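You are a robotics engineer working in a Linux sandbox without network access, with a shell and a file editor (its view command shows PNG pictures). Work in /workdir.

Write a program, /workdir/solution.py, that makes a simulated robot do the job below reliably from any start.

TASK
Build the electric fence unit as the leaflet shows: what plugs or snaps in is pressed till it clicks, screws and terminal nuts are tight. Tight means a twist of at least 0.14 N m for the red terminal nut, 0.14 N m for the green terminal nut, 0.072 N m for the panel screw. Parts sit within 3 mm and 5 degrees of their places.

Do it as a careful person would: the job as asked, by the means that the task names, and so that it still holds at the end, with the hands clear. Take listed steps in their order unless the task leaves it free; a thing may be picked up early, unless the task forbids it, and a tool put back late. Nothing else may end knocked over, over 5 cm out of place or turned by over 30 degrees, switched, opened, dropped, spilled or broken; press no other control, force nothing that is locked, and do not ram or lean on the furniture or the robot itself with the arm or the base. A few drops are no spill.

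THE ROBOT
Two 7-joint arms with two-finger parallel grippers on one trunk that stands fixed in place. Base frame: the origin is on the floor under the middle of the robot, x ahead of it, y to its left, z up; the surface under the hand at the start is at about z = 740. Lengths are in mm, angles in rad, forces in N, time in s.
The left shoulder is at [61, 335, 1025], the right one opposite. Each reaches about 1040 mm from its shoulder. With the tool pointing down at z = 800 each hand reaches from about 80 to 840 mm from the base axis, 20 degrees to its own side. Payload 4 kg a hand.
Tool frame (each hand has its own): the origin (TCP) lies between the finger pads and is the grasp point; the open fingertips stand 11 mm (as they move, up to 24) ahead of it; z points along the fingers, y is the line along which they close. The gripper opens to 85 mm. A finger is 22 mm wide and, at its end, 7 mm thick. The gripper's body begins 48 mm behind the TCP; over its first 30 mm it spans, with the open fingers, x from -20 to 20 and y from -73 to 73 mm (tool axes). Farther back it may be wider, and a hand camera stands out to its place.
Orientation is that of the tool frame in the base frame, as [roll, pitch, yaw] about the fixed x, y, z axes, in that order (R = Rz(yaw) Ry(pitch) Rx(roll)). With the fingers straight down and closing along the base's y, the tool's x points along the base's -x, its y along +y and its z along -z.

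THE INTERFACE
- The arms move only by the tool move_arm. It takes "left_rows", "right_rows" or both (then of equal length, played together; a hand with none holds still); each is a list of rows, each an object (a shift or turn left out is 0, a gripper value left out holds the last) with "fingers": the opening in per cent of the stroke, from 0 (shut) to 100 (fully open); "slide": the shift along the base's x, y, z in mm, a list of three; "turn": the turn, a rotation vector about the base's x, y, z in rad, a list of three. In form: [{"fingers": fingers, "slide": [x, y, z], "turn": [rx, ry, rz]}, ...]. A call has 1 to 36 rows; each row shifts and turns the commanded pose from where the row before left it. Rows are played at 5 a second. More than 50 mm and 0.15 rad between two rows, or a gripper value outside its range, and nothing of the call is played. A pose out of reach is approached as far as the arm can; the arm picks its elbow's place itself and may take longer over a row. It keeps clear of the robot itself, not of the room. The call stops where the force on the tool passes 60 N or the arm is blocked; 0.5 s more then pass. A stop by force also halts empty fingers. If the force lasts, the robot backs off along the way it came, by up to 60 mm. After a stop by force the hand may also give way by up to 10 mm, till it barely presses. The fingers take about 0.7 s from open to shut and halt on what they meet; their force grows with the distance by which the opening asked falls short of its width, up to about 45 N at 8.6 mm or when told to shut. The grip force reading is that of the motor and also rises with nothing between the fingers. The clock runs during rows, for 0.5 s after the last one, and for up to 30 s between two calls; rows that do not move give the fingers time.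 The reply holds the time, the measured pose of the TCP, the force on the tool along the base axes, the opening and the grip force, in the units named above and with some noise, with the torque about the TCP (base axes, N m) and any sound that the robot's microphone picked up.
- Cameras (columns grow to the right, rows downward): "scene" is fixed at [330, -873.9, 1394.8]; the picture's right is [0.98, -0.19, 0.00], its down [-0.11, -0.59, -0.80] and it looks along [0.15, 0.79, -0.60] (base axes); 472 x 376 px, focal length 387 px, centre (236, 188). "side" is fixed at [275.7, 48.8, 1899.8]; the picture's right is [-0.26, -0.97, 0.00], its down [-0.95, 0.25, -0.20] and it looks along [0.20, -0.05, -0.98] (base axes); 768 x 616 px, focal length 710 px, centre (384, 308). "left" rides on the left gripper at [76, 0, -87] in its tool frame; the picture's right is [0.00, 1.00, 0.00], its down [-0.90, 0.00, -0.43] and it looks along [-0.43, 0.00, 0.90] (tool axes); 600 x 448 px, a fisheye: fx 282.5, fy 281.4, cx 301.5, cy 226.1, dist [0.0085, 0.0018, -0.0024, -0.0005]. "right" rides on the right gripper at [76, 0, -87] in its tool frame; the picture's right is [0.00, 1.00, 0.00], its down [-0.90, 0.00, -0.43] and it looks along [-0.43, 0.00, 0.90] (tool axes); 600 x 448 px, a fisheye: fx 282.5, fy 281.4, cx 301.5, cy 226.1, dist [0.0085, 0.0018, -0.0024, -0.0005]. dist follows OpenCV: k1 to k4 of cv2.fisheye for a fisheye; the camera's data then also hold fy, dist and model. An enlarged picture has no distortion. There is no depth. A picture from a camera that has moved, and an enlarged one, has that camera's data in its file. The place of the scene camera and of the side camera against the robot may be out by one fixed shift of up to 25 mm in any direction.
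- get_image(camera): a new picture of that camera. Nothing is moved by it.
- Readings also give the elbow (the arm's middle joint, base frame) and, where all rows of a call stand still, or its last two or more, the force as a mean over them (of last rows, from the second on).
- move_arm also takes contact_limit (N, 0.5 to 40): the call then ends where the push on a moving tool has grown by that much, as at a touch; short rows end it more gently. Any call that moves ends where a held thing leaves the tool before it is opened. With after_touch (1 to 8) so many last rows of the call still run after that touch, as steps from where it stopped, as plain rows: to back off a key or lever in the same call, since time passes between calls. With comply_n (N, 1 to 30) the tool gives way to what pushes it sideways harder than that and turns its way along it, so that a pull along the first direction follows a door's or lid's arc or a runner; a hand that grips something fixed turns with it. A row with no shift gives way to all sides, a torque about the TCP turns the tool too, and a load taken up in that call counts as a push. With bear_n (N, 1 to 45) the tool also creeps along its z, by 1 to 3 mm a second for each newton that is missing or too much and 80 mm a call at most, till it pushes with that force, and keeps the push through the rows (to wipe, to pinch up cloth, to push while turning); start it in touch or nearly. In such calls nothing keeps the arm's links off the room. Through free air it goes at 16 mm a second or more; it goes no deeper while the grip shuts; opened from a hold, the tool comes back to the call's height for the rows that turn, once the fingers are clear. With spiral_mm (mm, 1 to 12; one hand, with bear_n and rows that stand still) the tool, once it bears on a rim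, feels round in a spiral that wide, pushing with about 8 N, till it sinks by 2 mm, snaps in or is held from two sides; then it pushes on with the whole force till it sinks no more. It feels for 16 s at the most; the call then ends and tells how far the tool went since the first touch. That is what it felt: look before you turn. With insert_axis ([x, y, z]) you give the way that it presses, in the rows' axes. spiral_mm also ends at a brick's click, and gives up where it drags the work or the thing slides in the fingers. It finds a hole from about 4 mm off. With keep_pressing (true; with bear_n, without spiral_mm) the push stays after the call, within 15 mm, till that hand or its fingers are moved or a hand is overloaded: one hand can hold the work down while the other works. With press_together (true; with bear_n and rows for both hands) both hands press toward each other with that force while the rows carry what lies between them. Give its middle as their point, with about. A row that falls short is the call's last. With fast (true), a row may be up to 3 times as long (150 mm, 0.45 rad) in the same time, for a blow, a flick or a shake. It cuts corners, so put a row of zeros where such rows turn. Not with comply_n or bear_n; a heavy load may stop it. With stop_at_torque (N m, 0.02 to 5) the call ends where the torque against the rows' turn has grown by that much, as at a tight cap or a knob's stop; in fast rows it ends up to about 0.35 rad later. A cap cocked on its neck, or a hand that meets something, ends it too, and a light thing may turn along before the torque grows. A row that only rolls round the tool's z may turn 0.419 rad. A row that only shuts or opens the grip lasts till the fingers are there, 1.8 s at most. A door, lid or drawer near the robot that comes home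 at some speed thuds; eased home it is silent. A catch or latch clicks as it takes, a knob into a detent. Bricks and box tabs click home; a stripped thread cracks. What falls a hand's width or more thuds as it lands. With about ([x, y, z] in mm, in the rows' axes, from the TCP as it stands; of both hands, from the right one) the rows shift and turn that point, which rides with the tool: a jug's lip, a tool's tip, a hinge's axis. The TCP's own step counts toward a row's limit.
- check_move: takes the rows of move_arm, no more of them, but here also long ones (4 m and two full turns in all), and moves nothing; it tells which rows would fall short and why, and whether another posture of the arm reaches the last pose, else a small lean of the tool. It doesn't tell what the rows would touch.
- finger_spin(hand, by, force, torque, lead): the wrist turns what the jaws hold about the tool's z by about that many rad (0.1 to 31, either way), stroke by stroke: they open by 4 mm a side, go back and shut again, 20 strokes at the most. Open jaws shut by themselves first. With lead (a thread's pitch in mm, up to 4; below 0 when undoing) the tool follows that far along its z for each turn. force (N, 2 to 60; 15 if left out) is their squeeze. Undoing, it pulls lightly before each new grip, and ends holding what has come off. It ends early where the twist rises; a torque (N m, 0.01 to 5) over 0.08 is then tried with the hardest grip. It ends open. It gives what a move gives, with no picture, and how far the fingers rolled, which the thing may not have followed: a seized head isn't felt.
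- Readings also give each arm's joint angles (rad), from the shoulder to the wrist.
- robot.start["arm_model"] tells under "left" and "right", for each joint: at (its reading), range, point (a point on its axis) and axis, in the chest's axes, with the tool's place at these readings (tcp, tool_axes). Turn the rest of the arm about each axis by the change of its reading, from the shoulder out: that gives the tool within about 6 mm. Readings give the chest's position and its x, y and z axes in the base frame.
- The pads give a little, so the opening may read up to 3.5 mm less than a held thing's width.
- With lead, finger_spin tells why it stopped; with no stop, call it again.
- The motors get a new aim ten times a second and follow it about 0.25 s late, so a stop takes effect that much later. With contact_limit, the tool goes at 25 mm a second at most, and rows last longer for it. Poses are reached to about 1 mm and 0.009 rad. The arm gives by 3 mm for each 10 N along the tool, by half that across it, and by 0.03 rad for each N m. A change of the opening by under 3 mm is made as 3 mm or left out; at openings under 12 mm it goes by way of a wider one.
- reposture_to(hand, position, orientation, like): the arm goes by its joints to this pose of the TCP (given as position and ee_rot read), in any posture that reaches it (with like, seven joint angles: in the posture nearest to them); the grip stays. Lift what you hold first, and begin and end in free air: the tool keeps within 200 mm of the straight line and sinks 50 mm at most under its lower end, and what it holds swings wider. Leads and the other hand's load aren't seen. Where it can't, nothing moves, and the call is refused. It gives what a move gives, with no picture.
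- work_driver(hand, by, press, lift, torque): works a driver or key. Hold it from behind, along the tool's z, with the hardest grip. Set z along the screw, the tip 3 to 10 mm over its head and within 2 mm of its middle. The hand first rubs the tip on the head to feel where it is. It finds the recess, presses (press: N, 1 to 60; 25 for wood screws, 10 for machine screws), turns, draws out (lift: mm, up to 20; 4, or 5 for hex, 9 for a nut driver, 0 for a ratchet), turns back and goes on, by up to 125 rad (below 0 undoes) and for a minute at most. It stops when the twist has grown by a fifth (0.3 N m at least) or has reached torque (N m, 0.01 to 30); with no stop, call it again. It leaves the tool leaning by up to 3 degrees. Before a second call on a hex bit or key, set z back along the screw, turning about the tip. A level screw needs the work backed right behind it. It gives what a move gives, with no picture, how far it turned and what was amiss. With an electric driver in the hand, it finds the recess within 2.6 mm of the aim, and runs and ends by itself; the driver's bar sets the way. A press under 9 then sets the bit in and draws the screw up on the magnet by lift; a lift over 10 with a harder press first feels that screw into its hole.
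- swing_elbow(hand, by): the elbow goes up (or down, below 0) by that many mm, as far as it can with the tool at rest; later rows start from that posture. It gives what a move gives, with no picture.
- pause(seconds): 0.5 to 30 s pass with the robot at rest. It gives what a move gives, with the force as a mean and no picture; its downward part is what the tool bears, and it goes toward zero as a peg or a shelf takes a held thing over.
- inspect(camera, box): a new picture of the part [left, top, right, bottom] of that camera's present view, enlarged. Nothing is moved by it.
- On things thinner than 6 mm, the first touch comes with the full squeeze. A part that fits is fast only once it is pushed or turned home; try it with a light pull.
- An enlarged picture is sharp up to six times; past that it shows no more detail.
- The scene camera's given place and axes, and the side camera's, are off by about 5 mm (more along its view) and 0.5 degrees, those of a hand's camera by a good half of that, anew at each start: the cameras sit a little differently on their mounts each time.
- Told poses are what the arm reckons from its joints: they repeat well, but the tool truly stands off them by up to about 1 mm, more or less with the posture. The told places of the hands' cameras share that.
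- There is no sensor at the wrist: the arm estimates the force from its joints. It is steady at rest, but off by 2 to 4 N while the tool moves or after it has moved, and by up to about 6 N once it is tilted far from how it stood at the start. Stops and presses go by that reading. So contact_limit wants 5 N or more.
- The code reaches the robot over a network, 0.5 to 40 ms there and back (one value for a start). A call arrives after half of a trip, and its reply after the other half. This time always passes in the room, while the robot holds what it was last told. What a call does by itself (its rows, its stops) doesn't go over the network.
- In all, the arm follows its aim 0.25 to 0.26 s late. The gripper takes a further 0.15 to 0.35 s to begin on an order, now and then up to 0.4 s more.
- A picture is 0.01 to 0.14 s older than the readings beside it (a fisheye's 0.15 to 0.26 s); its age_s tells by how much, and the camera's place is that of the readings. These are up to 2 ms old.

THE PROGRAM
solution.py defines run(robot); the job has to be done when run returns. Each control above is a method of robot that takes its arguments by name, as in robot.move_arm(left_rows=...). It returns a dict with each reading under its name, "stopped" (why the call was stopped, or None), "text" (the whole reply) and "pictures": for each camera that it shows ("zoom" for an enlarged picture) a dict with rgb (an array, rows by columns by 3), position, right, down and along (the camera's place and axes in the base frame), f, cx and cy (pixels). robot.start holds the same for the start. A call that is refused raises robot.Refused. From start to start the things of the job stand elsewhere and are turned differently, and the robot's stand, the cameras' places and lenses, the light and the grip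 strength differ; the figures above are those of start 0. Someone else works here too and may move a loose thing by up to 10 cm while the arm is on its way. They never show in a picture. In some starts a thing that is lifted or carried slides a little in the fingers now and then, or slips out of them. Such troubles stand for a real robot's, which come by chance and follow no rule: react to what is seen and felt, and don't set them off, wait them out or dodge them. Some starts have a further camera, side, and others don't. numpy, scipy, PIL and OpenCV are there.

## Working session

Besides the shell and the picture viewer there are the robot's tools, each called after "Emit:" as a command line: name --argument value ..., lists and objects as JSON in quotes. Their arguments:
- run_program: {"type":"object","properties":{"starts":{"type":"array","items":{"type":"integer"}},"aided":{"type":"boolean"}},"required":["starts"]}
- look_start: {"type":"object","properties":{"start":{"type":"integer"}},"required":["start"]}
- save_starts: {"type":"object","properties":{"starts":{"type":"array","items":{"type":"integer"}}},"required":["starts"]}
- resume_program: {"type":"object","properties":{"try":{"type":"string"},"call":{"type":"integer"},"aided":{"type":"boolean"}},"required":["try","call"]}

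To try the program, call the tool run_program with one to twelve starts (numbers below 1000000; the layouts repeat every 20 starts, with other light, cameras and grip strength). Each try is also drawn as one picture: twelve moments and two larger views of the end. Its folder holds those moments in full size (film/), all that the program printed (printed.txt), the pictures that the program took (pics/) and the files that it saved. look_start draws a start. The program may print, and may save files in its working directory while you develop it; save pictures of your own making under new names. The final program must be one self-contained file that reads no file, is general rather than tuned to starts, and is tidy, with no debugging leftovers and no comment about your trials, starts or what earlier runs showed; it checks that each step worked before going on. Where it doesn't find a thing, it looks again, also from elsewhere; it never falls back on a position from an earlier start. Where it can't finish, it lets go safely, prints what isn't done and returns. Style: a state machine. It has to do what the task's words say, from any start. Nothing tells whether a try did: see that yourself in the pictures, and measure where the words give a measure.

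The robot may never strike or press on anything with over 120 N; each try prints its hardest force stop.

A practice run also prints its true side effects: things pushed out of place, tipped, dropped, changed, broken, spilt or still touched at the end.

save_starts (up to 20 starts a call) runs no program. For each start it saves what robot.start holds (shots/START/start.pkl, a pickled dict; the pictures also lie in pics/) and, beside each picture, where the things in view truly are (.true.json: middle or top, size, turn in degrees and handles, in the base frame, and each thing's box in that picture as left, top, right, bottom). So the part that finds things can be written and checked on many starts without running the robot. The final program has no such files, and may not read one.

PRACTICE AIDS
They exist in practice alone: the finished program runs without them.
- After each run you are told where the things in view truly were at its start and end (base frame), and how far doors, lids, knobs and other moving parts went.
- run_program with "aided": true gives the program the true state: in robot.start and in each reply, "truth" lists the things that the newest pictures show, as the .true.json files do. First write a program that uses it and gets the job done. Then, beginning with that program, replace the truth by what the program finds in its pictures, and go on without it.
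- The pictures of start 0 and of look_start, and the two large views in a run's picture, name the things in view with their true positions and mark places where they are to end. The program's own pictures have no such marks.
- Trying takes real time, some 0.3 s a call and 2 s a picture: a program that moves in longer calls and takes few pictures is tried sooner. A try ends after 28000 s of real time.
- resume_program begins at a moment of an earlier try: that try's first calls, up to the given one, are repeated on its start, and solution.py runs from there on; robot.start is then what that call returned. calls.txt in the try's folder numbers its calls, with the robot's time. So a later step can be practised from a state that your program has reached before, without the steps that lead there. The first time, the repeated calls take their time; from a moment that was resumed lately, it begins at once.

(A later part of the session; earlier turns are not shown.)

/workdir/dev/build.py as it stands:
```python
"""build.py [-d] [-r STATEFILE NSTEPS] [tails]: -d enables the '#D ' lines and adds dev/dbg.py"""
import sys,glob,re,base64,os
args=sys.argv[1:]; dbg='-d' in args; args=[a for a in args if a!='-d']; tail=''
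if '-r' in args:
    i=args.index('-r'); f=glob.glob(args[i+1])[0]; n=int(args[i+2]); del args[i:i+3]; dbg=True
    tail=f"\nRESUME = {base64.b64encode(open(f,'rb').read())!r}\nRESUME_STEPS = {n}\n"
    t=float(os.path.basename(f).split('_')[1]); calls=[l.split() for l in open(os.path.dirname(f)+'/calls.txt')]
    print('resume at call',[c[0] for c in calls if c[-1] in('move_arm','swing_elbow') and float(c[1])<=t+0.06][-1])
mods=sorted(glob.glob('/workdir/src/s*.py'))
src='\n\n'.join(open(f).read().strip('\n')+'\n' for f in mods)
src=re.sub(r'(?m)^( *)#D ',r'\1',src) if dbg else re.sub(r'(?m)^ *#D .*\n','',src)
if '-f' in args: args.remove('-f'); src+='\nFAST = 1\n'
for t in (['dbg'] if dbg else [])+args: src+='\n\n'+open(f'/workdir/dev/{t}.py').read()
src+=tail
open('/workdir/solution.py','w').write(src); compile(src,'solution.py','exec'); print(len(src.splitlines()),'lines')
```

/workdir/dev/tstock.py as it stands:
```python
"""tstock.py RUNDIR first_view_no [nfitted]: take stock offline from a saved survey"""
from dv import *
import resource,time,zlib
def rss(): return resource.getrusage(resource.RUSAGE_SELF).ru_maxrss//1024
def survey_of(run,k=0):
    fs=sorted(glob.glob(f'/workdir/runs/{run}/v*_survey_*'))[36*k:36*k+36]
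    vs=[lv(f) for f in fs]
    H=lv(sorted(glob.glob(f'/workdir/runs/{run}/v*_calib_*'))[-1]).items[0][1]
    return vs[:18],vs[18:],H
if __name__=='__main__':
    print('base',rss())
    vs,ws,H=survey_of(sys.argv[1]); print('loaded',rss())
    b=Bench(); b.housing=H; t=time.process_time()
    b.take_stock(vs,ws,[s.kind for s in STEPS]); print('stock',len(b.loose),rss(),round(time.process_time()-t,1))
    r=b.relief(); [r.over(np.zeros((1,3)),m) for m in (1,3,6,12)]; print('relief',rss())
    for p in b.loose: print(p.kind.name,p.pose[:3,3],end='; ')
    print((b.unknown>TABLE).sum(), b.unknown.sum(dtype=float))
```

View /workdir/pics/m.png

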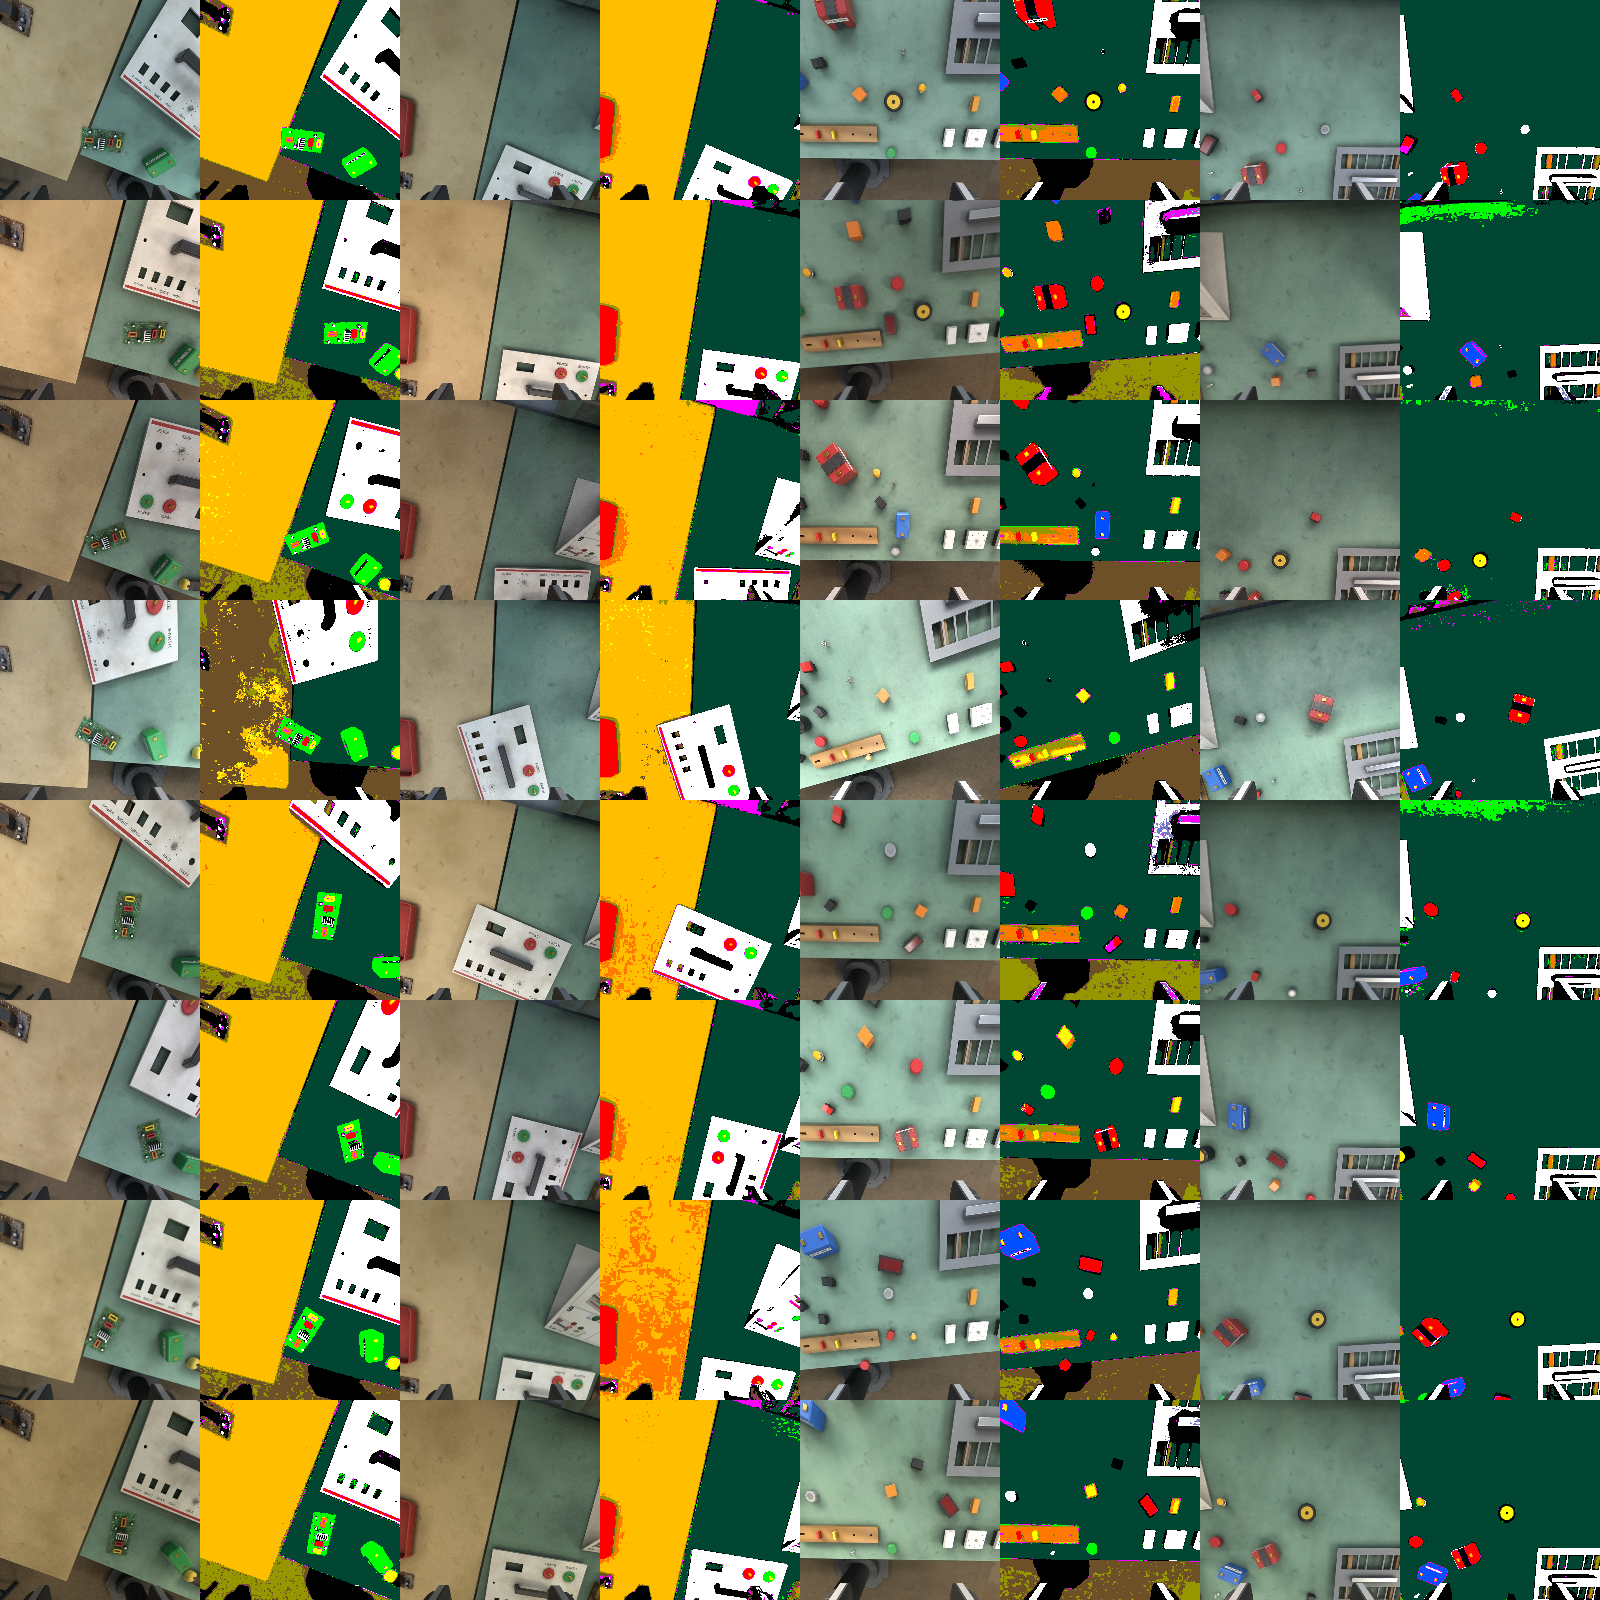

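```bash
cd /workdir && python3 dev/tfind.py 72 48 && python3 dev/build.py -d; df -h /workdir | tail -1; du -sh runs
```

```text
72 18 18 20 18.7 s missing [] diff ['board'] low [] unk 15349
48 18 18 20 20.2 s missing [] diff [] low [] unk 16862
2397 lines
/dev/vda        252G  6.4G   75G   8% /
4.8G	runs
```

Emit:
run_program --starts '[66,72,74,77,81,82,68,83,85,90]'

```text
start 66: the program ran to its end; ended at 2122 s after 851 calls; force stops 0; side effects: none; picture: runs/030_start66/film.png
truly, at the start (base frame, mm): battery pack middle [521.0, 240.0, 767.0], turned 165.0 degrees; pulse capacitor middle [803.0, -305.0, 764.0], turned -141.0 degrees; pulse transformer middle [617.0, -272.0, 766.0], turned -90.0 degrees; round siren middle [574.0, -428.0, 758.0], turned -51.0 degrees; control board middle [551.0, 363.0, 756.0], turned -72.0 degrees; fence unit panel middle [725.0, 337.0, 766.0], turned -88.0 degrees; plug-in relay middle [730.0, -303.0, 754.0], turned -178.0 degrees; red fuse middle [515.0, -175.0, 759.0], turned -90.0 degrees; yellow fuse middle [515.0, -215.0, 759.0], turned -90.0 degrees; panel screw middle [818.0, -372.0, 748.0], turned -32.0 degrees; rocker switch middle [643.0, -122.0, 752.0], turned 26.0 degrees; rocker switch middle [860.0, -3.0, 752.0], turned 92.0 degrees; rocker switch middle [745.0, -399.0, 752.0], turned -175.0 degrees; rocker switch middle [828.0, -104.0, 752.0], turned -46.0 degrees; voltage display middle [548.0, -349.0, 750.0], turned 0.0 degrees; pulse lamp middle [673.0, -186.0, 752.0], turned 9.0 degrees
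truly, at the end (base frame, mm): battery pack middle [730.0, 118.0, 777.0], turned 90.0 degrees; pulse capacitor middle [730.0, 44.0, 774.0], turned -90.0 degrees; pulse transformer middle [730.0, -21.0, 776.0], turned -90.0 degrees; round siren middle [650.0, -18.0, 768.0], turned -83.0 degrees; control board middle [651.0, 86.0, 784.0], turned -90.0 degrees; fence unit panel middle [690.0, 51.0, 834.0], turned -90.0 degrees; plug-in relay middle [651.0, 120.0, 786.0], turned -90.0 degrees; red fuse middle [651.0, 64.0, 782.0], turned -90.0 degrees; yellow fuse middle [651.0, 43.0, 782.0], turned -90.0 degrees; panel screw middle [690.0, -58.0, 823.0], turned -30.0 degrees; panel screw middle [690.0, 158.0, 823.0], turned -133.0 degrees; rocker switch middle [638.0, 143.0, 826.0], turned 90.0 degrees; rocker switch middle [638.0, 113.0, 826.0], turned 90.0 degrees; rocker switch middle [638.0, 53.0, 826.0], turned -90.0 degrees; rocker switch middle [638.0, 83.0, 826.0], turned -90.0 degrees; voltage display middle [742.0, 113.0, 826.0], turned 90.0 degrees
straddle: the fingers do not reach the panel beside the screw
The fence unit is built.

start 72: the program ran to its end; ended at 1984 s after 844 calls; force stops 0; side effects: none; picture: runs/030_start72/film.png
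truly, at the start (base frame, mm): battery pack middle [465.0, 353.0, 767.0], turned 151.0 degrees; pulse capacitor middle [592.0, -94.0, 764.0], turned -141.0 degrees; pulse transformer middle [694.0, -214.0, 766.0], turned -83.0 degrees; round siren middle [542.0, -314.0, 758.0], turned -120.0 degrees; control board middle [452.0, 508.0, 756.0], turned -73.0 degrees; fence unit panel middle [666.0, 395.0, 766.0], turned -99.0 degrees; plug-in relay middle [556.0, -239.0, 754.0], turned 131.0 degrees; red fuse middle [465.0, -125.0, 759.0], turned -90.0 degrees; yellow fuse middle [465.0, -165.0, 759.0], turned -90.0 degrees; panel screw middle [634.0, -334.0, 748.0], turned 37.0 degrees; rocker switch middle [880.0, -230.0, 752.0], turned -55.0 degrees; rocker switch middle [413.0, 156.0, 752.0], turned 135.0 degrees; rocker switch middle [518.0, -67.0, 752.0], turned 173.0 degrees; rocker switch middle [613.0, -160.0, 752.0], turned 11.0 degrees; voltage display middle [766.0, -97.0, 750.0], turned 146.0 degrees; pulse lamp middle [570.0, -375.0, 752.0], turned -16.0 degrees
truly, at the end (base frame, mm): battery pack middle [681.0, 168.0, 777.0], turned 90.0 degrees; pulse capacitor middle [680.0, 96.0, 774.0], turned 90.0 degrees; pulse transformer middle [680.0, 28.0, 776.0], turned -90.0 degrees; round siren middle [601.0, 32.0, 768.0], turned -149.0 degrees; control board middle [601.0, 136.0, 784.0], turned -90.0 degrees; fence unit panel middle [641.0, 100.0, 834.0], turned -90.0 degrees; plug-in relay middle [601.0, 170.0, 787.0], turned -90.0 degrees; red fuse middle [601.0, 114.0, 782.0], turned -90.0 degrees; yellow fuse middle [601.0, 93.0, 782.0], turned -90.0 degrees; panel screw middle [640.0, -8.0, 823.0], turned 47.0 degrees; rocker switch middle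 [588.0, 192.0, 826.0], turned -90.0 degrees; rocker switch middle [588.0, 162.0, 826.0], turned 90.0 degrees; rocker switch middle [588.0, 132.0, 826.0], turned 90.0 degrees; rocker switch middle [588.0, 102.0, 826.0], turned 90.0 degrees; voltage display middle [692.0, 162.0, 826.0], turned 90.0 degrees; pulse lamp middle [589.0, 6.0, 829.0], turned 13.0 degrees
approach: the black rocker is no longer where it was
The fence unit is built.

start 74: the program ran to its end; ended at 2018 s after 826 calls; force stops 0; side effects: none; picture: runs/030_start74/film.png
truly, at the start (base frame, mm): battery pack middle [510.0, 243.0, 767.0], turned 30.0 degrees; pulse capacitor middle [777.0, -243.0, 764.0], turned -168.0 degrees; pulse transformer middle [891.0, -525.0, 766.0], turned -25.0 degrees; round siren middle [616.0, -238.0, 758.0], turned 8.0 degrees; control board middle [510.0, 382.0, 756.0], turned -115.0 degrees; fence unit panel middle [773.0, 359.0, 766.0], turned -161.0 degrees; plug-in relay middle [617.0, -458.0, 754.0], turned -153.0 degrees; red fuse middle [515.0, -275.0, 759.0], turned -90.0 degrees; yellow fuse middle [515.0, -315.0, 759.0], turned -90.0 degrees; panel screw middle [740.0, -378.0, 748.0], turned -10.0 degrees; panel screw middle [667.0, -396.0, 748.0], turned -142.0 degrees; rocker switch middle [713.0, -324.0, 752.0], turned -8.0 degrees; rocker switch middle [627.0, -301.0, 752.0], turned 112.0 degrees; rocker switch middle [906.0, -331.0, 752.0], turned 155.0 degrees; rocker switch middle [537.0, -182.0, 752.0], turned 142.0 degrees; voltage display middle [681.0, -265.0, 750.0], turned 94.0 degrees
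truly, at the end (base frame, mm): battery pack middle [731.0, 18.0, 777.0], turned -90.0 degrees; pulse capacitor middle [730.0, -54.0, 774.0], turned -90.0 degrees; pulse transformer middle [731.0, -121.0, 776.0], turned 90.0 degrees; round siren middle [651.0, -117.0, 768.0], turned -24.0 degrees; control board middle [651.0, -15.0, 784.0], turned -90.0 degrees; fence unit panel middle [691.0, -49.0, 834.0], turned -90.0 degrees; red fuse middle [651.0, -37.0, 782.0], turned -90.0 degrees; yellow fuse middle [651.0, -58.0, 782.0], turned -90.0 degrees; panel screw middle [691.0, 59.0, 823.0], turned 0.0 degrees; panel screw middle [690.0, -157.0, 823.0], turned -147.0 degrees; rocker switch middle [639.0, 43.0, 826.0], turned 90.0 degrees; rocker switch middle [639.0, -17.0, 826.0], turned -90.0 degrees; rocker switch middle [639.0, -47.0, 826.0], turned -90.0 degrees; rocker switch middle [639.0, 13.0, 826.0], turned -90.0 degrees; voltage display middle [743.0, 13.0, 826.0], turned 90.0 degrees; pulse lamp middle [638.0, -143.0, 829.0], turned 19.0 degrees
straddle: the fingers do not reach the panel beside the screw
The fence unit is built.

start 77: the program ran to its end; ended at 2821 s after 1171 calls; force stops 0; side effects: none; picture: runs/030_start77/film.png
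truly, at the start (base frame, mm): battery pack middle [530.0, 268.0, 767.0], turned -66.0 degrees; pulse capacitor middle [738.0, -96.0, 764.0], turned -82.0 degrees; pulse transformer middle [626.0, -103.0, 766.0], turned 81.0 degrees; round siren middle [874.0, -377.0, 758.0], turned -162.0 degrees; control board middle [582.0, 477.0, 756.0], turned 16.0 degrees; fence unit panel middle [797.0, 488.0, 766.0], turned -100.0 degrees; plug-in relay middle [573.0, -372.0, 754.0], turned 62.0 degrees; red fuse middle [515.0, -125.0, 759.0], turned -90.0 degrees; yellow fuse middle [515.0, -165.0, 759.0], turned -90.0 degrees; rocker switch middle [735.0, -208.0, 752.0], turned 68.0 degrees; rocker switch middle [582.0, -162.0, 752.0], turned -135.0 degrees; rocker switch middle [560.0, -45.0, 752.0], turned 151.0 degrees; rocker switch middle [830.0, -77.0, 752.0], turned 180.0 degrees; voltage display middle [492.0, -358.0, 750.0], turned 135.0 degrees; pulse lamp middle [484.0, -25.0, 752.0], turned -125.0 degrees; rate knob middle [687.0, -303.0, 748.0], turned 68.0 degrees
truly, at the end (base frame, mm): battery pack middle [731.0, 168.0, 777.0], turned -90.0 degrees; pulse capacitor middle [730.0, 96.0, 774.0], turned -90.0 degrees; pulse transformer middle [731.0, 28.0, 776.0], turned 90.0 degrees; round siren middle [650.0, 32.0, 768.0], turned 180.0 degrees; control board middle [651.0, 136.0, 784.0], turned -90.0 degrees; fence unit panel middle [690.0, 100.0, 834.0], turned -90.0 degrees; plug-in relay middle [651.0, 169.0, 786.0], turned 91.0 degrees; red fuse middle [651.0, 114.0, 782.0], turned -90.0 degrees; yellow fuse middle [651.0, 93.0, 782.0], turned -90.0 degrees; panel screw middle [690.0, 208.0, 823.0], turned 114.0 degrees; panel screw middle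 [690.0, -8.0, 823.0], turned -113.0 degrees; rocker switch middle [639.0, 193.0, 826.0], turned -90.0 degrees; rocker switch middle [638.0, 102.0, 826.0], turned -90.0 degrees; rocker switch middle [638.0, 162.0, 826.0], turned 90.0 degrees; rocker switch middle [638.0, 132.0, 826.0], turned 90.0 degrees; voltage display middle [742.0, 162.0, 826.0], turned -90.0 degrees
approach: the capacitor is no longer where it was
carry: the left hand was stopped: stopped in row 3 (left hand): the held thing left the tool; the commanded pose is now the measured one
straddle: the fingers do not reach the panel beside the screw
turn: the screw is not yet tight
straddle: the fingers do not reach the panel beside the screw
turn: the screw is not yet tight
straddle: the fingers do not reach the panel beside the screw
straddle: the fingers do not reach the panel beside the screw
straddle: the fingers do not reach the panel beside the screw
turn: the screw is not yet tight
The fence unit is built.

start 81: the program ran to its end; ended at 2238 s after 913 calls; force stops 0; side effects: none; picture: runs/030_start81/film.png
truly, at the start (base frame, mm): battery pack middle [499.0, 264.0, 767.0], turned -82.0 degrees; pulse capacitor middle [833.0, -180.0, 764.0], turned 172.0 degrees; pulse transformer middle [460.0, -341.0, 766.0], turned -73.0 degrees; round siren middle [740.0, -75.0, 758.0], turned 100.0 degrees; control board middle [506.0, 382.0, 756.0], turned 42.0 degrees; fence unit panel middle [726.0, 414.0, 766.0], turned 1.0 degrees; plug-in relay middle [656.0, -257.0, 754.0], turned 134.0 degrees; red fuse middle [465.0, -125.0, 759.0], turned -90.0 degrees; yellow fuse middle [465.0, -165.0, 759.0], turned -90.0 degrees; panel screw middle [504.0, -27.0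, 748.0], turned 10.0 degrees; panel screw middle [544.0, -72.0, 748.0], turned -37.0 degrees; rocker switch middle [524.0, -153.0, 752.0], turned 140.0 degrees; rocker switch middle [428.0, 38.0, 752.0], turned -4.0 degrees; rocker switch middle [722.0, -167.0, 752.0], turned -62.0 degrees; rocker switch middle [612.0, -112.0, 752.0], turned 41.0 degrees; voltage display middle [727.0, -265.0, 750.0], turned -126.0 degrees
truly, at the end (base frame, mm): battery pack middle [680.0, 168.0, 777.0], turned -91.0 degrees; pulse capacitor middle [681.0, 96.0, 774.0], turned -90.0 degrees; pulse transformer middle [680.0, 28.0, 776.0], turned -90.0 degrees; round siren middle [600.0, 32.0, 768.0], turned 39.0 degrees; control board middle [601.0, 135.0, 784.0], turned -90.0 degrees; fence unit panel middle [641.0, 100.0, 834.0], turned -90.0 degrees; plug-in relay middle [601.0, 170.0, 787.0], turned -90.0 degrees; red fuse middle [601.0, 113.0, 782.0], turned -90.0 degrees; yellow fuse middle [601.0, 92.0, 782.0], turned -90.0 degrees; panel screw middle [640.0, -8.0, 823.0], turned -64.0 degrees; rocker switch middle [590.0, 192.0, 826.0], turned 89.0 degrees; rocker switch middle [589.0, 162.0, 826.0], turned -90.0 degrees; rocker switch middle [589.0, 102.0, 826.0], turned 90.0 degrees; rocker switch middle [590.0, 132.0, 826.0], turned 89.0 degrees; voltage display middle [693.0, 162.0, 826.0], turned 90.0 degrees; pulse lamp middle [589.0, 6.0, 829.0], turned -164.0 degrees
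carry: the left hand was stopped: stopped in row 5 (left hand): the held thing left the tool; the commanded pose is now the measured one
straddle: the fingers do not reach the panel beside the screw
straddle: the fingers do not reach the panel beside the screw
straddle: the fingers do not reach the panel beside the screw
straddle: the fingers do not reach the panel beside the screw
turn: the screw is not yet tight
The fence unit is built.

start 82: the program ran to its end; ended at 2172 s after 943 calls; force stops 0; side effects: none; picture: runs/030_start82/film.png
truly, at the start (base frame, mm): battery pack middle [499.0, 293.0, 767.0], turned -150.0 degrees; pulse capacitor middle [665.0, -239.0, 764.0], turned 100.0 degrees; pulse transformer middle [814.0, -214.0, 766.0], turned 129.0 degrees; round siren middle [831.0, -420.0, 758.0], turned -8.0 degrees; control board middle [476.0, 464.0, 756.0], turned -13.0 degrees; fence unit panel middle [655.0, 333.0, 766.0], turned -89.0 degrees; plug-in relay middle [823.0, -120.0, 754.0], turned -84.0 degrees; red fuse middle [465.0, -175.0, 759.0], turned -90.0 degrees; yellow fuse middle [465.0, -215.0, 759.0], turned -90.0 degrees; panel screw middle [530.0, 134.0, 748.0], turned -140.0 degrees; panel screw middle [424.0, -48.0, 748.0], turned -15.0 degrees; rocker switch middle [472.0, -352.0, 752.0], turned -117.0 degrees; rocker switch middle [527.0, -194.0, 752.0], turned 76.0 degrees; rocker switch middle [562.0, -153.0, 752.0], turned 121.0 degrees; rocker switch middle [602.0, -233.0, 752.0], turned -10.0 degrees; voltage display middle [617.0, -372.0, 750.0], turned 73.0 degrees
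truly, at the end (base frame, mm): battery pack middle [681.0, 119.0, 777.0], turned 90.0 degrees; pulse capacitor middle [681.0, 46.0, 774.0], turned -90.0 degrees; pulse transformer middle [680.0, -21.0, 776.0], turned 90.0 degrees; round siren middle [601.0, -17.0, 768.0], turned -25.0 degrees; control board middle [601.0, 86.0, 784.0], turned -90.0 degrees; fence unit panel middle [641.0, 51.0, 834.0], turned -90.0 degrees; plug-in relay middle [601.0, 120.0, 786.0], turned -91.0 degrees; red fuse middle [601.0, 64.0, 782.0], turned -90.0 degrees; yellow fuse middle [601.0, 43.0, 782.0], turned -90.0 degrees; panel screw middle [640.0, -57.0, 823.0], turned -23.0 degrees; rocker switch middle [590.0, 143.0, 826.0], turned -90.0 degrees; rocker switch middle [589.0, 83.0, 827.0], turned 90.0 degrees; rocker switch middle [589.0, 113.0, 826.0], turned -90.0 degrees; rocker switch middle [589.0, 53.0, 826.0], turned 90.0 degrees; voltage display middle [693.0, 113.0, 826.0], turned 90.0 degrees; pulse lamp middle [588.0, -43.0, 829.0], turned 169.0 degrees
straddle: the fingers do not reach the panel beside the screw
straddle: the fingers do not reach the panel beside the screw
straddle: the fingers do not reach the panel beside the screw
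straddle: the fingers do not reach the panel beside the screw
straddle: the fingers do not reach the panel beside the screw
straddle: the fingers do not reach the panel beside the screw
straddle: the fingers do not reach the panel beside the screw
straddle: the fingers do not reach the panel beside the screw
straddle: the fingers do not reach the panel beside the screw
straddle: the fingers do not reach the panel beside the screw
straddle: the fingers do not reach the panel beside the screw
approach: the red rocker is no longer where it was
The fence unit is built.

start 68: the program ran to its end; ended at 2201 s after 932 calls; force stops 0; side effects: none; picture: runs/030_start68/film.png
truly, at the start (base frame, mm): battery pack middle [502.0, 320.0, 767.0], turned -7.0 degrees; pulse capacitor middle [546.0, -334.0, 764.0], turned 179.0 degrees; pulse transformer middle [661.0, -205.0, 766.0], turned -150.0 degrees; round siren middle [784.0, -280.0, 758.0], turned 40.0 degrees; control board middle [514.0, 499.0, 756.0], turned -46.0 degrees; fence unit panel middle [701.0, 379.0, 766.0], turned 102.0 degrees; plug-in relay middle [793.0, -135.0, 754.0], turned 137.0 degrees; red fuse middle [515.0, -125.0, 759.0], turned -90.0 degrees; yellow fuse middle [515.0, -165.0, 759.0], turned -90.0 degrees; panel screw middle [630.0, -314.0, 748.0], turned -129.0 degrees; rocker switch middle [886.0, -365.0, 752.0], turned 158.0 degrees; rocker switch middle [593.0, -283.0, 752.0], turned -47.0 degrees; rocker switch middle [643.0, -81.0, 752.0], turned -96.0 degrees; rocker switch middle [683.0, -126.0, 752.0], turned 167.0 degrees; voltage display middle [589.0, -79.0, 750.0], turned -83.0 degrees; pulse lamp middle [651.0, -278.0, 752.0], turned -178.0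 degrees
truly, at the end (base frame, mm): battery pack middle [731.0, 168.0, 777.0], turned -90.0 degrees; pulse capacitor middle [731.0, 95.0, 774.0], turned -90.0 degrees; pulse transformer middle [731.0, 29.0, 776.0], turned -90.0 degrees; round siren middle [650.0, 32.0, 768.0], turned 31.0 degrees; control board middle [651.0, 136.0, 784.0], turned -90.0 degrees; fence unit panel middle [691.0, 100.0, 834.0], turned -90.0 degrees; plug-in relay middle [651.0, 169.0, 786.0], turned 90.0 degrees; red fuse middle [651.0, 114.0, 782.0], turned -90.0 degrees; yellow fuse middle [651.0, 93.0, 782.0], turned -90.0 degrees; panel screw middle [691.0, -8.0, 823.0], turned -124.0 degrees; panel screw middle [691.0, 208.0, 823.0], turned -80.0 degrees; rocker switch middle [639.0, 192.0, 826.0], turned 90.0 degrees; rocker switch middle [639.0, 102.0, 826.0], turned -90.0 degrees; rocker switch middle [639.0, 162.0, 826.0], turned -90.0 degrees; rocker switch middle [639.0, 132.0, 826.0], turned 90.0 degrees; voltage display middle [743.0, 162.0, 826.0], turned -90.0 degrees
carry: the right hand was stopped: stopped in row 4 (right hand): the held thing left the tool; the commanded pose is now the measured one
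straddle: the fingers do not reach the panel beside the screw
straddle: the fingers do not reach the panel beside the screw
straddle: the fingers do not reach the panel beside the screw
straddle: the fingers do not reach the panel beside the screw
approach: the black rocker is no longer where it was
The fence unit is built.

start 83: the program ran to its end; ended at 1988 s after 796 calls; force stops 0; side effects: none; picture: runs/030_start83/film.png
truly, at the start (base frame, mm): battery pack middle [501.0, 140.0, 767.0], turned -17.0 degrees; pulse capacitor middle [674.0, 20.0, 764.0], turned -65.0 degrees; pulse transformer middle [607.0, -468.0, 766.0], turned -161.0 degrees; round siren middle [507.0, -450.0, 758.0], turned 102.0 degrees; control board middle [409.0, 237.0, 756.0], turned -91.0 degrees; fence unit panel middle [606.0, 318.0, 766.0], turned 16.0 degrees; plug-in relay middle [422.0, -286.0, 754.0], turned 10.0 degrees; red fuse middle [365.0, -275.0, 759.0], turned -90.0 degrees; yellow fuse middle [365.0, -315.0, 759.0], turned -90.0 degrees; panel screw middle [484.0, -394.0, 748.0], turned 28.0 degrees; panel screw middle [302.0, -217.0, 748.0], turned -46.0 degrees; rocker switch middle [706.0, -76.0, 752.0], turned -4.0 degrees; rocker switch middle [458.0, -508.0, 752.0], turned -46.0 degrees; rocker switch middle [326.0, -80.0, 752.0], turned 171.0 degrees; rocker switch middle [504.0, -358.0, 752.0], turned -10.0 degrees; voltage display middle [548.0, -291.0, 750.0], turned 60.0 degrees
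truly, at the end (base frame, mm): battery pack middle [581.0, 18.0, 777.0], turned -90.0 degrees; pulse capacitor middle [580.0, -55.0, 774.0], turned -90.0 degrees; pulse transformer middle [580.0, -121.0, 776.0], turned -90.0 degrees; round siren middle [500.0, -118.0, 768.0], turned 132.0 degrees; control board middle [501.0, -15.0, 784.0], turned -90.0 degrees; fence unit panel middle [540.0, -50.0, 834.0], turned -90.0 degrees; plug-in relay middle [501.0, 19.0, 786.0], turned 90.0 degrees; red fuse middle [501.0, -37.0, 782.0], turned -90.0 degrees; yellow fuse middle [501.0, -58.0, 782.0], turned -90.0 degrees; panel screw middle [540.0, -158.0, 823.0], turned -10.0 degrees; panel screw middle [541.0, 58.0, 823.0], turned -55.0 degrees; rocker switch middle [488.0, 42.0, 826.0], turned -90.0 degrees; rocker switch middle [488.0, -48.0, 826.0], turned 90.0 degrees; rocker switch middle [488.0, 12.0, 826.0], turned -90.0 degrees; rocker switch middle [488.0, -18.0, 826.0], turned 90.0 degrees; voltage display middle [592.0, 12.0, 826.0], turned 90.0 degrees
straddle: the fingers do not reach the panel beside the screw
The fence unit is built.

start 85: the program ran to its end; ended at 1995 s after 894 calls; force stops 0; side effects: none; picture: runs/030_start85/film.png
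truly, at the start (base frame, mm): battery pack middle [536.0, 184.0, 767.0], turned 167.0 degrees; pulse capacitor middle [719.0, -308.0, 764.0], turned -179.0 degrees; pulse transformer middle [418.0, -453.0, 766.0], turned 45.0 degrees; round siren middle [544.0, -234.0, 758.0], turned -17.0 degrees; control board middle [373.0, 294.0, 756.0], turned -163.0 degrees; fence unit panel middle [600.0, 377.0, 766.0], turned 155.0 degrees; plug-in relay middle [615.0, -172.0, 754.0], turned 67.0 degrees; red fuse middle [365.0, -225.0, 759.0], turned -90.0 degrees; yellow fuse middle [365.0, -265.0, 759.0], turned -90.0 degrees; panel screw middle [351.0, -468.0, 748.0], turned 14.0 degrees; rocker switch middle [609.0, -285.0, 752.0], turned 176.0 degrees; rocker switch middle [373.0, -115.0, 752.0], turned -35.0 degrees; rocker switch middle [417.0, -93.0, 752.0], turned -151.0 degrees; rocker switch middle [674.0, -401.0, 752.0], turned 129.0 degrees; voltage display middle [505.0, -383.0, 750.0], turned 58.0 degrees; pulse lamp middle [807.0, -378.0, 752.0], turned 162.0 degrees
truly, at the end (base frame, mm): battery pack middle [580.0, 68.0, 777.0], turned 90.0 degrees; pulse capacitor middle [581.0, -5.0, 774.0], turned -90.0 degrees; pulse transformer middle [581.0, -72.0, 776.0], turned 90.0 degrees; round siren middle [500.0, -67.0, 768.0], turned 28.0 degrees; control board middle [501.0, 36.0, 784.0], turned -90.0 degrees; fence unit panel middle [541.0, 1.0, 834.0], turned -90.0 degrees; plug-in relay middle [501.0, 70.0, 787.0], turned 90.0 degrees; panel screw middle [540.0, -108.0, 823.0], turned 49.0 degrees; rocker switch middle [489.0, 93.0, 826.0], turned -90.0 degrees; rocker switch middle [489.0, 33.0, 826.0], turned 90.0 degrees; rocker switch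 middle [490.0, 64.0, 827.0], turned -90.0 degrees; rocker switch middle [489.0, 3.0, 826.0], turned -90.0 degrees; voltage display middle [593.0, 63.0, 826.0], turned 90.0 degrees; pulse lamp middle [489.0, -93.0, 829.0], turned -169.0 degrees; rate knob middle [489.0, -45.0, 837.0], turned 146.0 degrees; red terminal nut middle [591.0, -29.0, 842.0], turned -167.0 degrees
carry: the right hand was stopped: stopped in row 6 (right hand): the held thing left the tool; the commanded pose is now the measured one
carry: the right hand was stopped: stopped in row 5 (right hand): the held thing left the tool; the commanded pose is now the measured one
carry: the left hand was stopped: stopped in row 7 (left hand): the held thing left the tool; the commanded pose is now the measured one
The fence unit is built.

start 90: the program ran to its end; ended at 2089 s after 843 calls; force stops 0; side effects: none; picture: runs/030_start90/film.png
truly, at the start (base frame, mm): battery pack middle [620.0, 174.0, 767.0], turned 135.0 degrees; pulse capacitor middle [693.0, -520.0, 764.0], turned -13.0 degrees; pulse transformer middle [778.0, -308.0, 766.0], turned -93.0 degrees; round siren middle [607.0, -499.0, 758.0], turned 85.0 degrees; control board middle [574.0, 331.0, 756.0], turned -35.0 degrees; fence unit panel middle [822.0, 341.0, 766.0], turned 112.0 degrees; plug-in relay middle [536.0, 122.0, 754.0], turned 4.0 degrees; red fuse middle [515.0, -275.0, 759.0], turned -90.0 degrees; yellow fuse middle [515.0, -315.0, 759.0], turned -90.0 degrees; panel screw middle [470.0, -176.0, 748.0], turned -27.0 degrees; panel screw middle [626.0, -344.0, 748.0], turned -162.0 degrees; rocker switch middle [764.0, -225.0, 752.0], turned 37.0 degrees; rocker switch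 middle [759.0, -388.0, 752.0], turned 12.0 degrees; rocker switch middle [842.0, -457.0, 752.0], turned -11.0 degrees; rocker switch middle [699.0, -430.0, 752.0], turned -28.0 degrees; voltage display middle [685.0, -324.0, 750.0], turned 107.0 degrees
truly, at the end (base frame, mm): battery pack middle [731.0, 18.0, 777.0], turned 90.0 degrees; pulse capacitor middle [731.0, -55.0, 774.0], turned 90.0 degrees; pulse transformer middle [731.0, -122.0, 776.0], turned -90.0 degrees; round siren middle [651.0, -118.0, 768.0], turned 90.0 degrees; control board middle [650.0, -15.0, 784.0], turned -90.0 degrees; fence unit panel middle [691.0, -50.0, 834.0], turned -90.0 degrees; plug-in relay middle [650.0, 19.0, 786.0], turned -90.0 degrees; red fuse middle [650.0, -37.0, 782.0], turned -90.0 degrees; yellow fuse middle [650.0, -58.0, 783.0], turned -91.0 degrees; panel screw middle [691.0, 58.0, 823.0], turned -30.0 degrees; panel screw middle [690.0, -158.0, 823.0], turned -174.0 degrees; rocker switch middle [639.0, 42.0, 826.0], turned 90.0 degrees; rocker switch middle [639.0, 12.0, 826.0], turned 90.0 degrees; rocker switch middle [639.0, -48.0, 826.0], turned 90.0 degrees; rocker switch middle [639.0, -18.0, 826.0], turned 90.0 degrees; voltage display middle [743.0, 12.0, 826.0], turned 90.0 degrees
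The fence unit is built.
```

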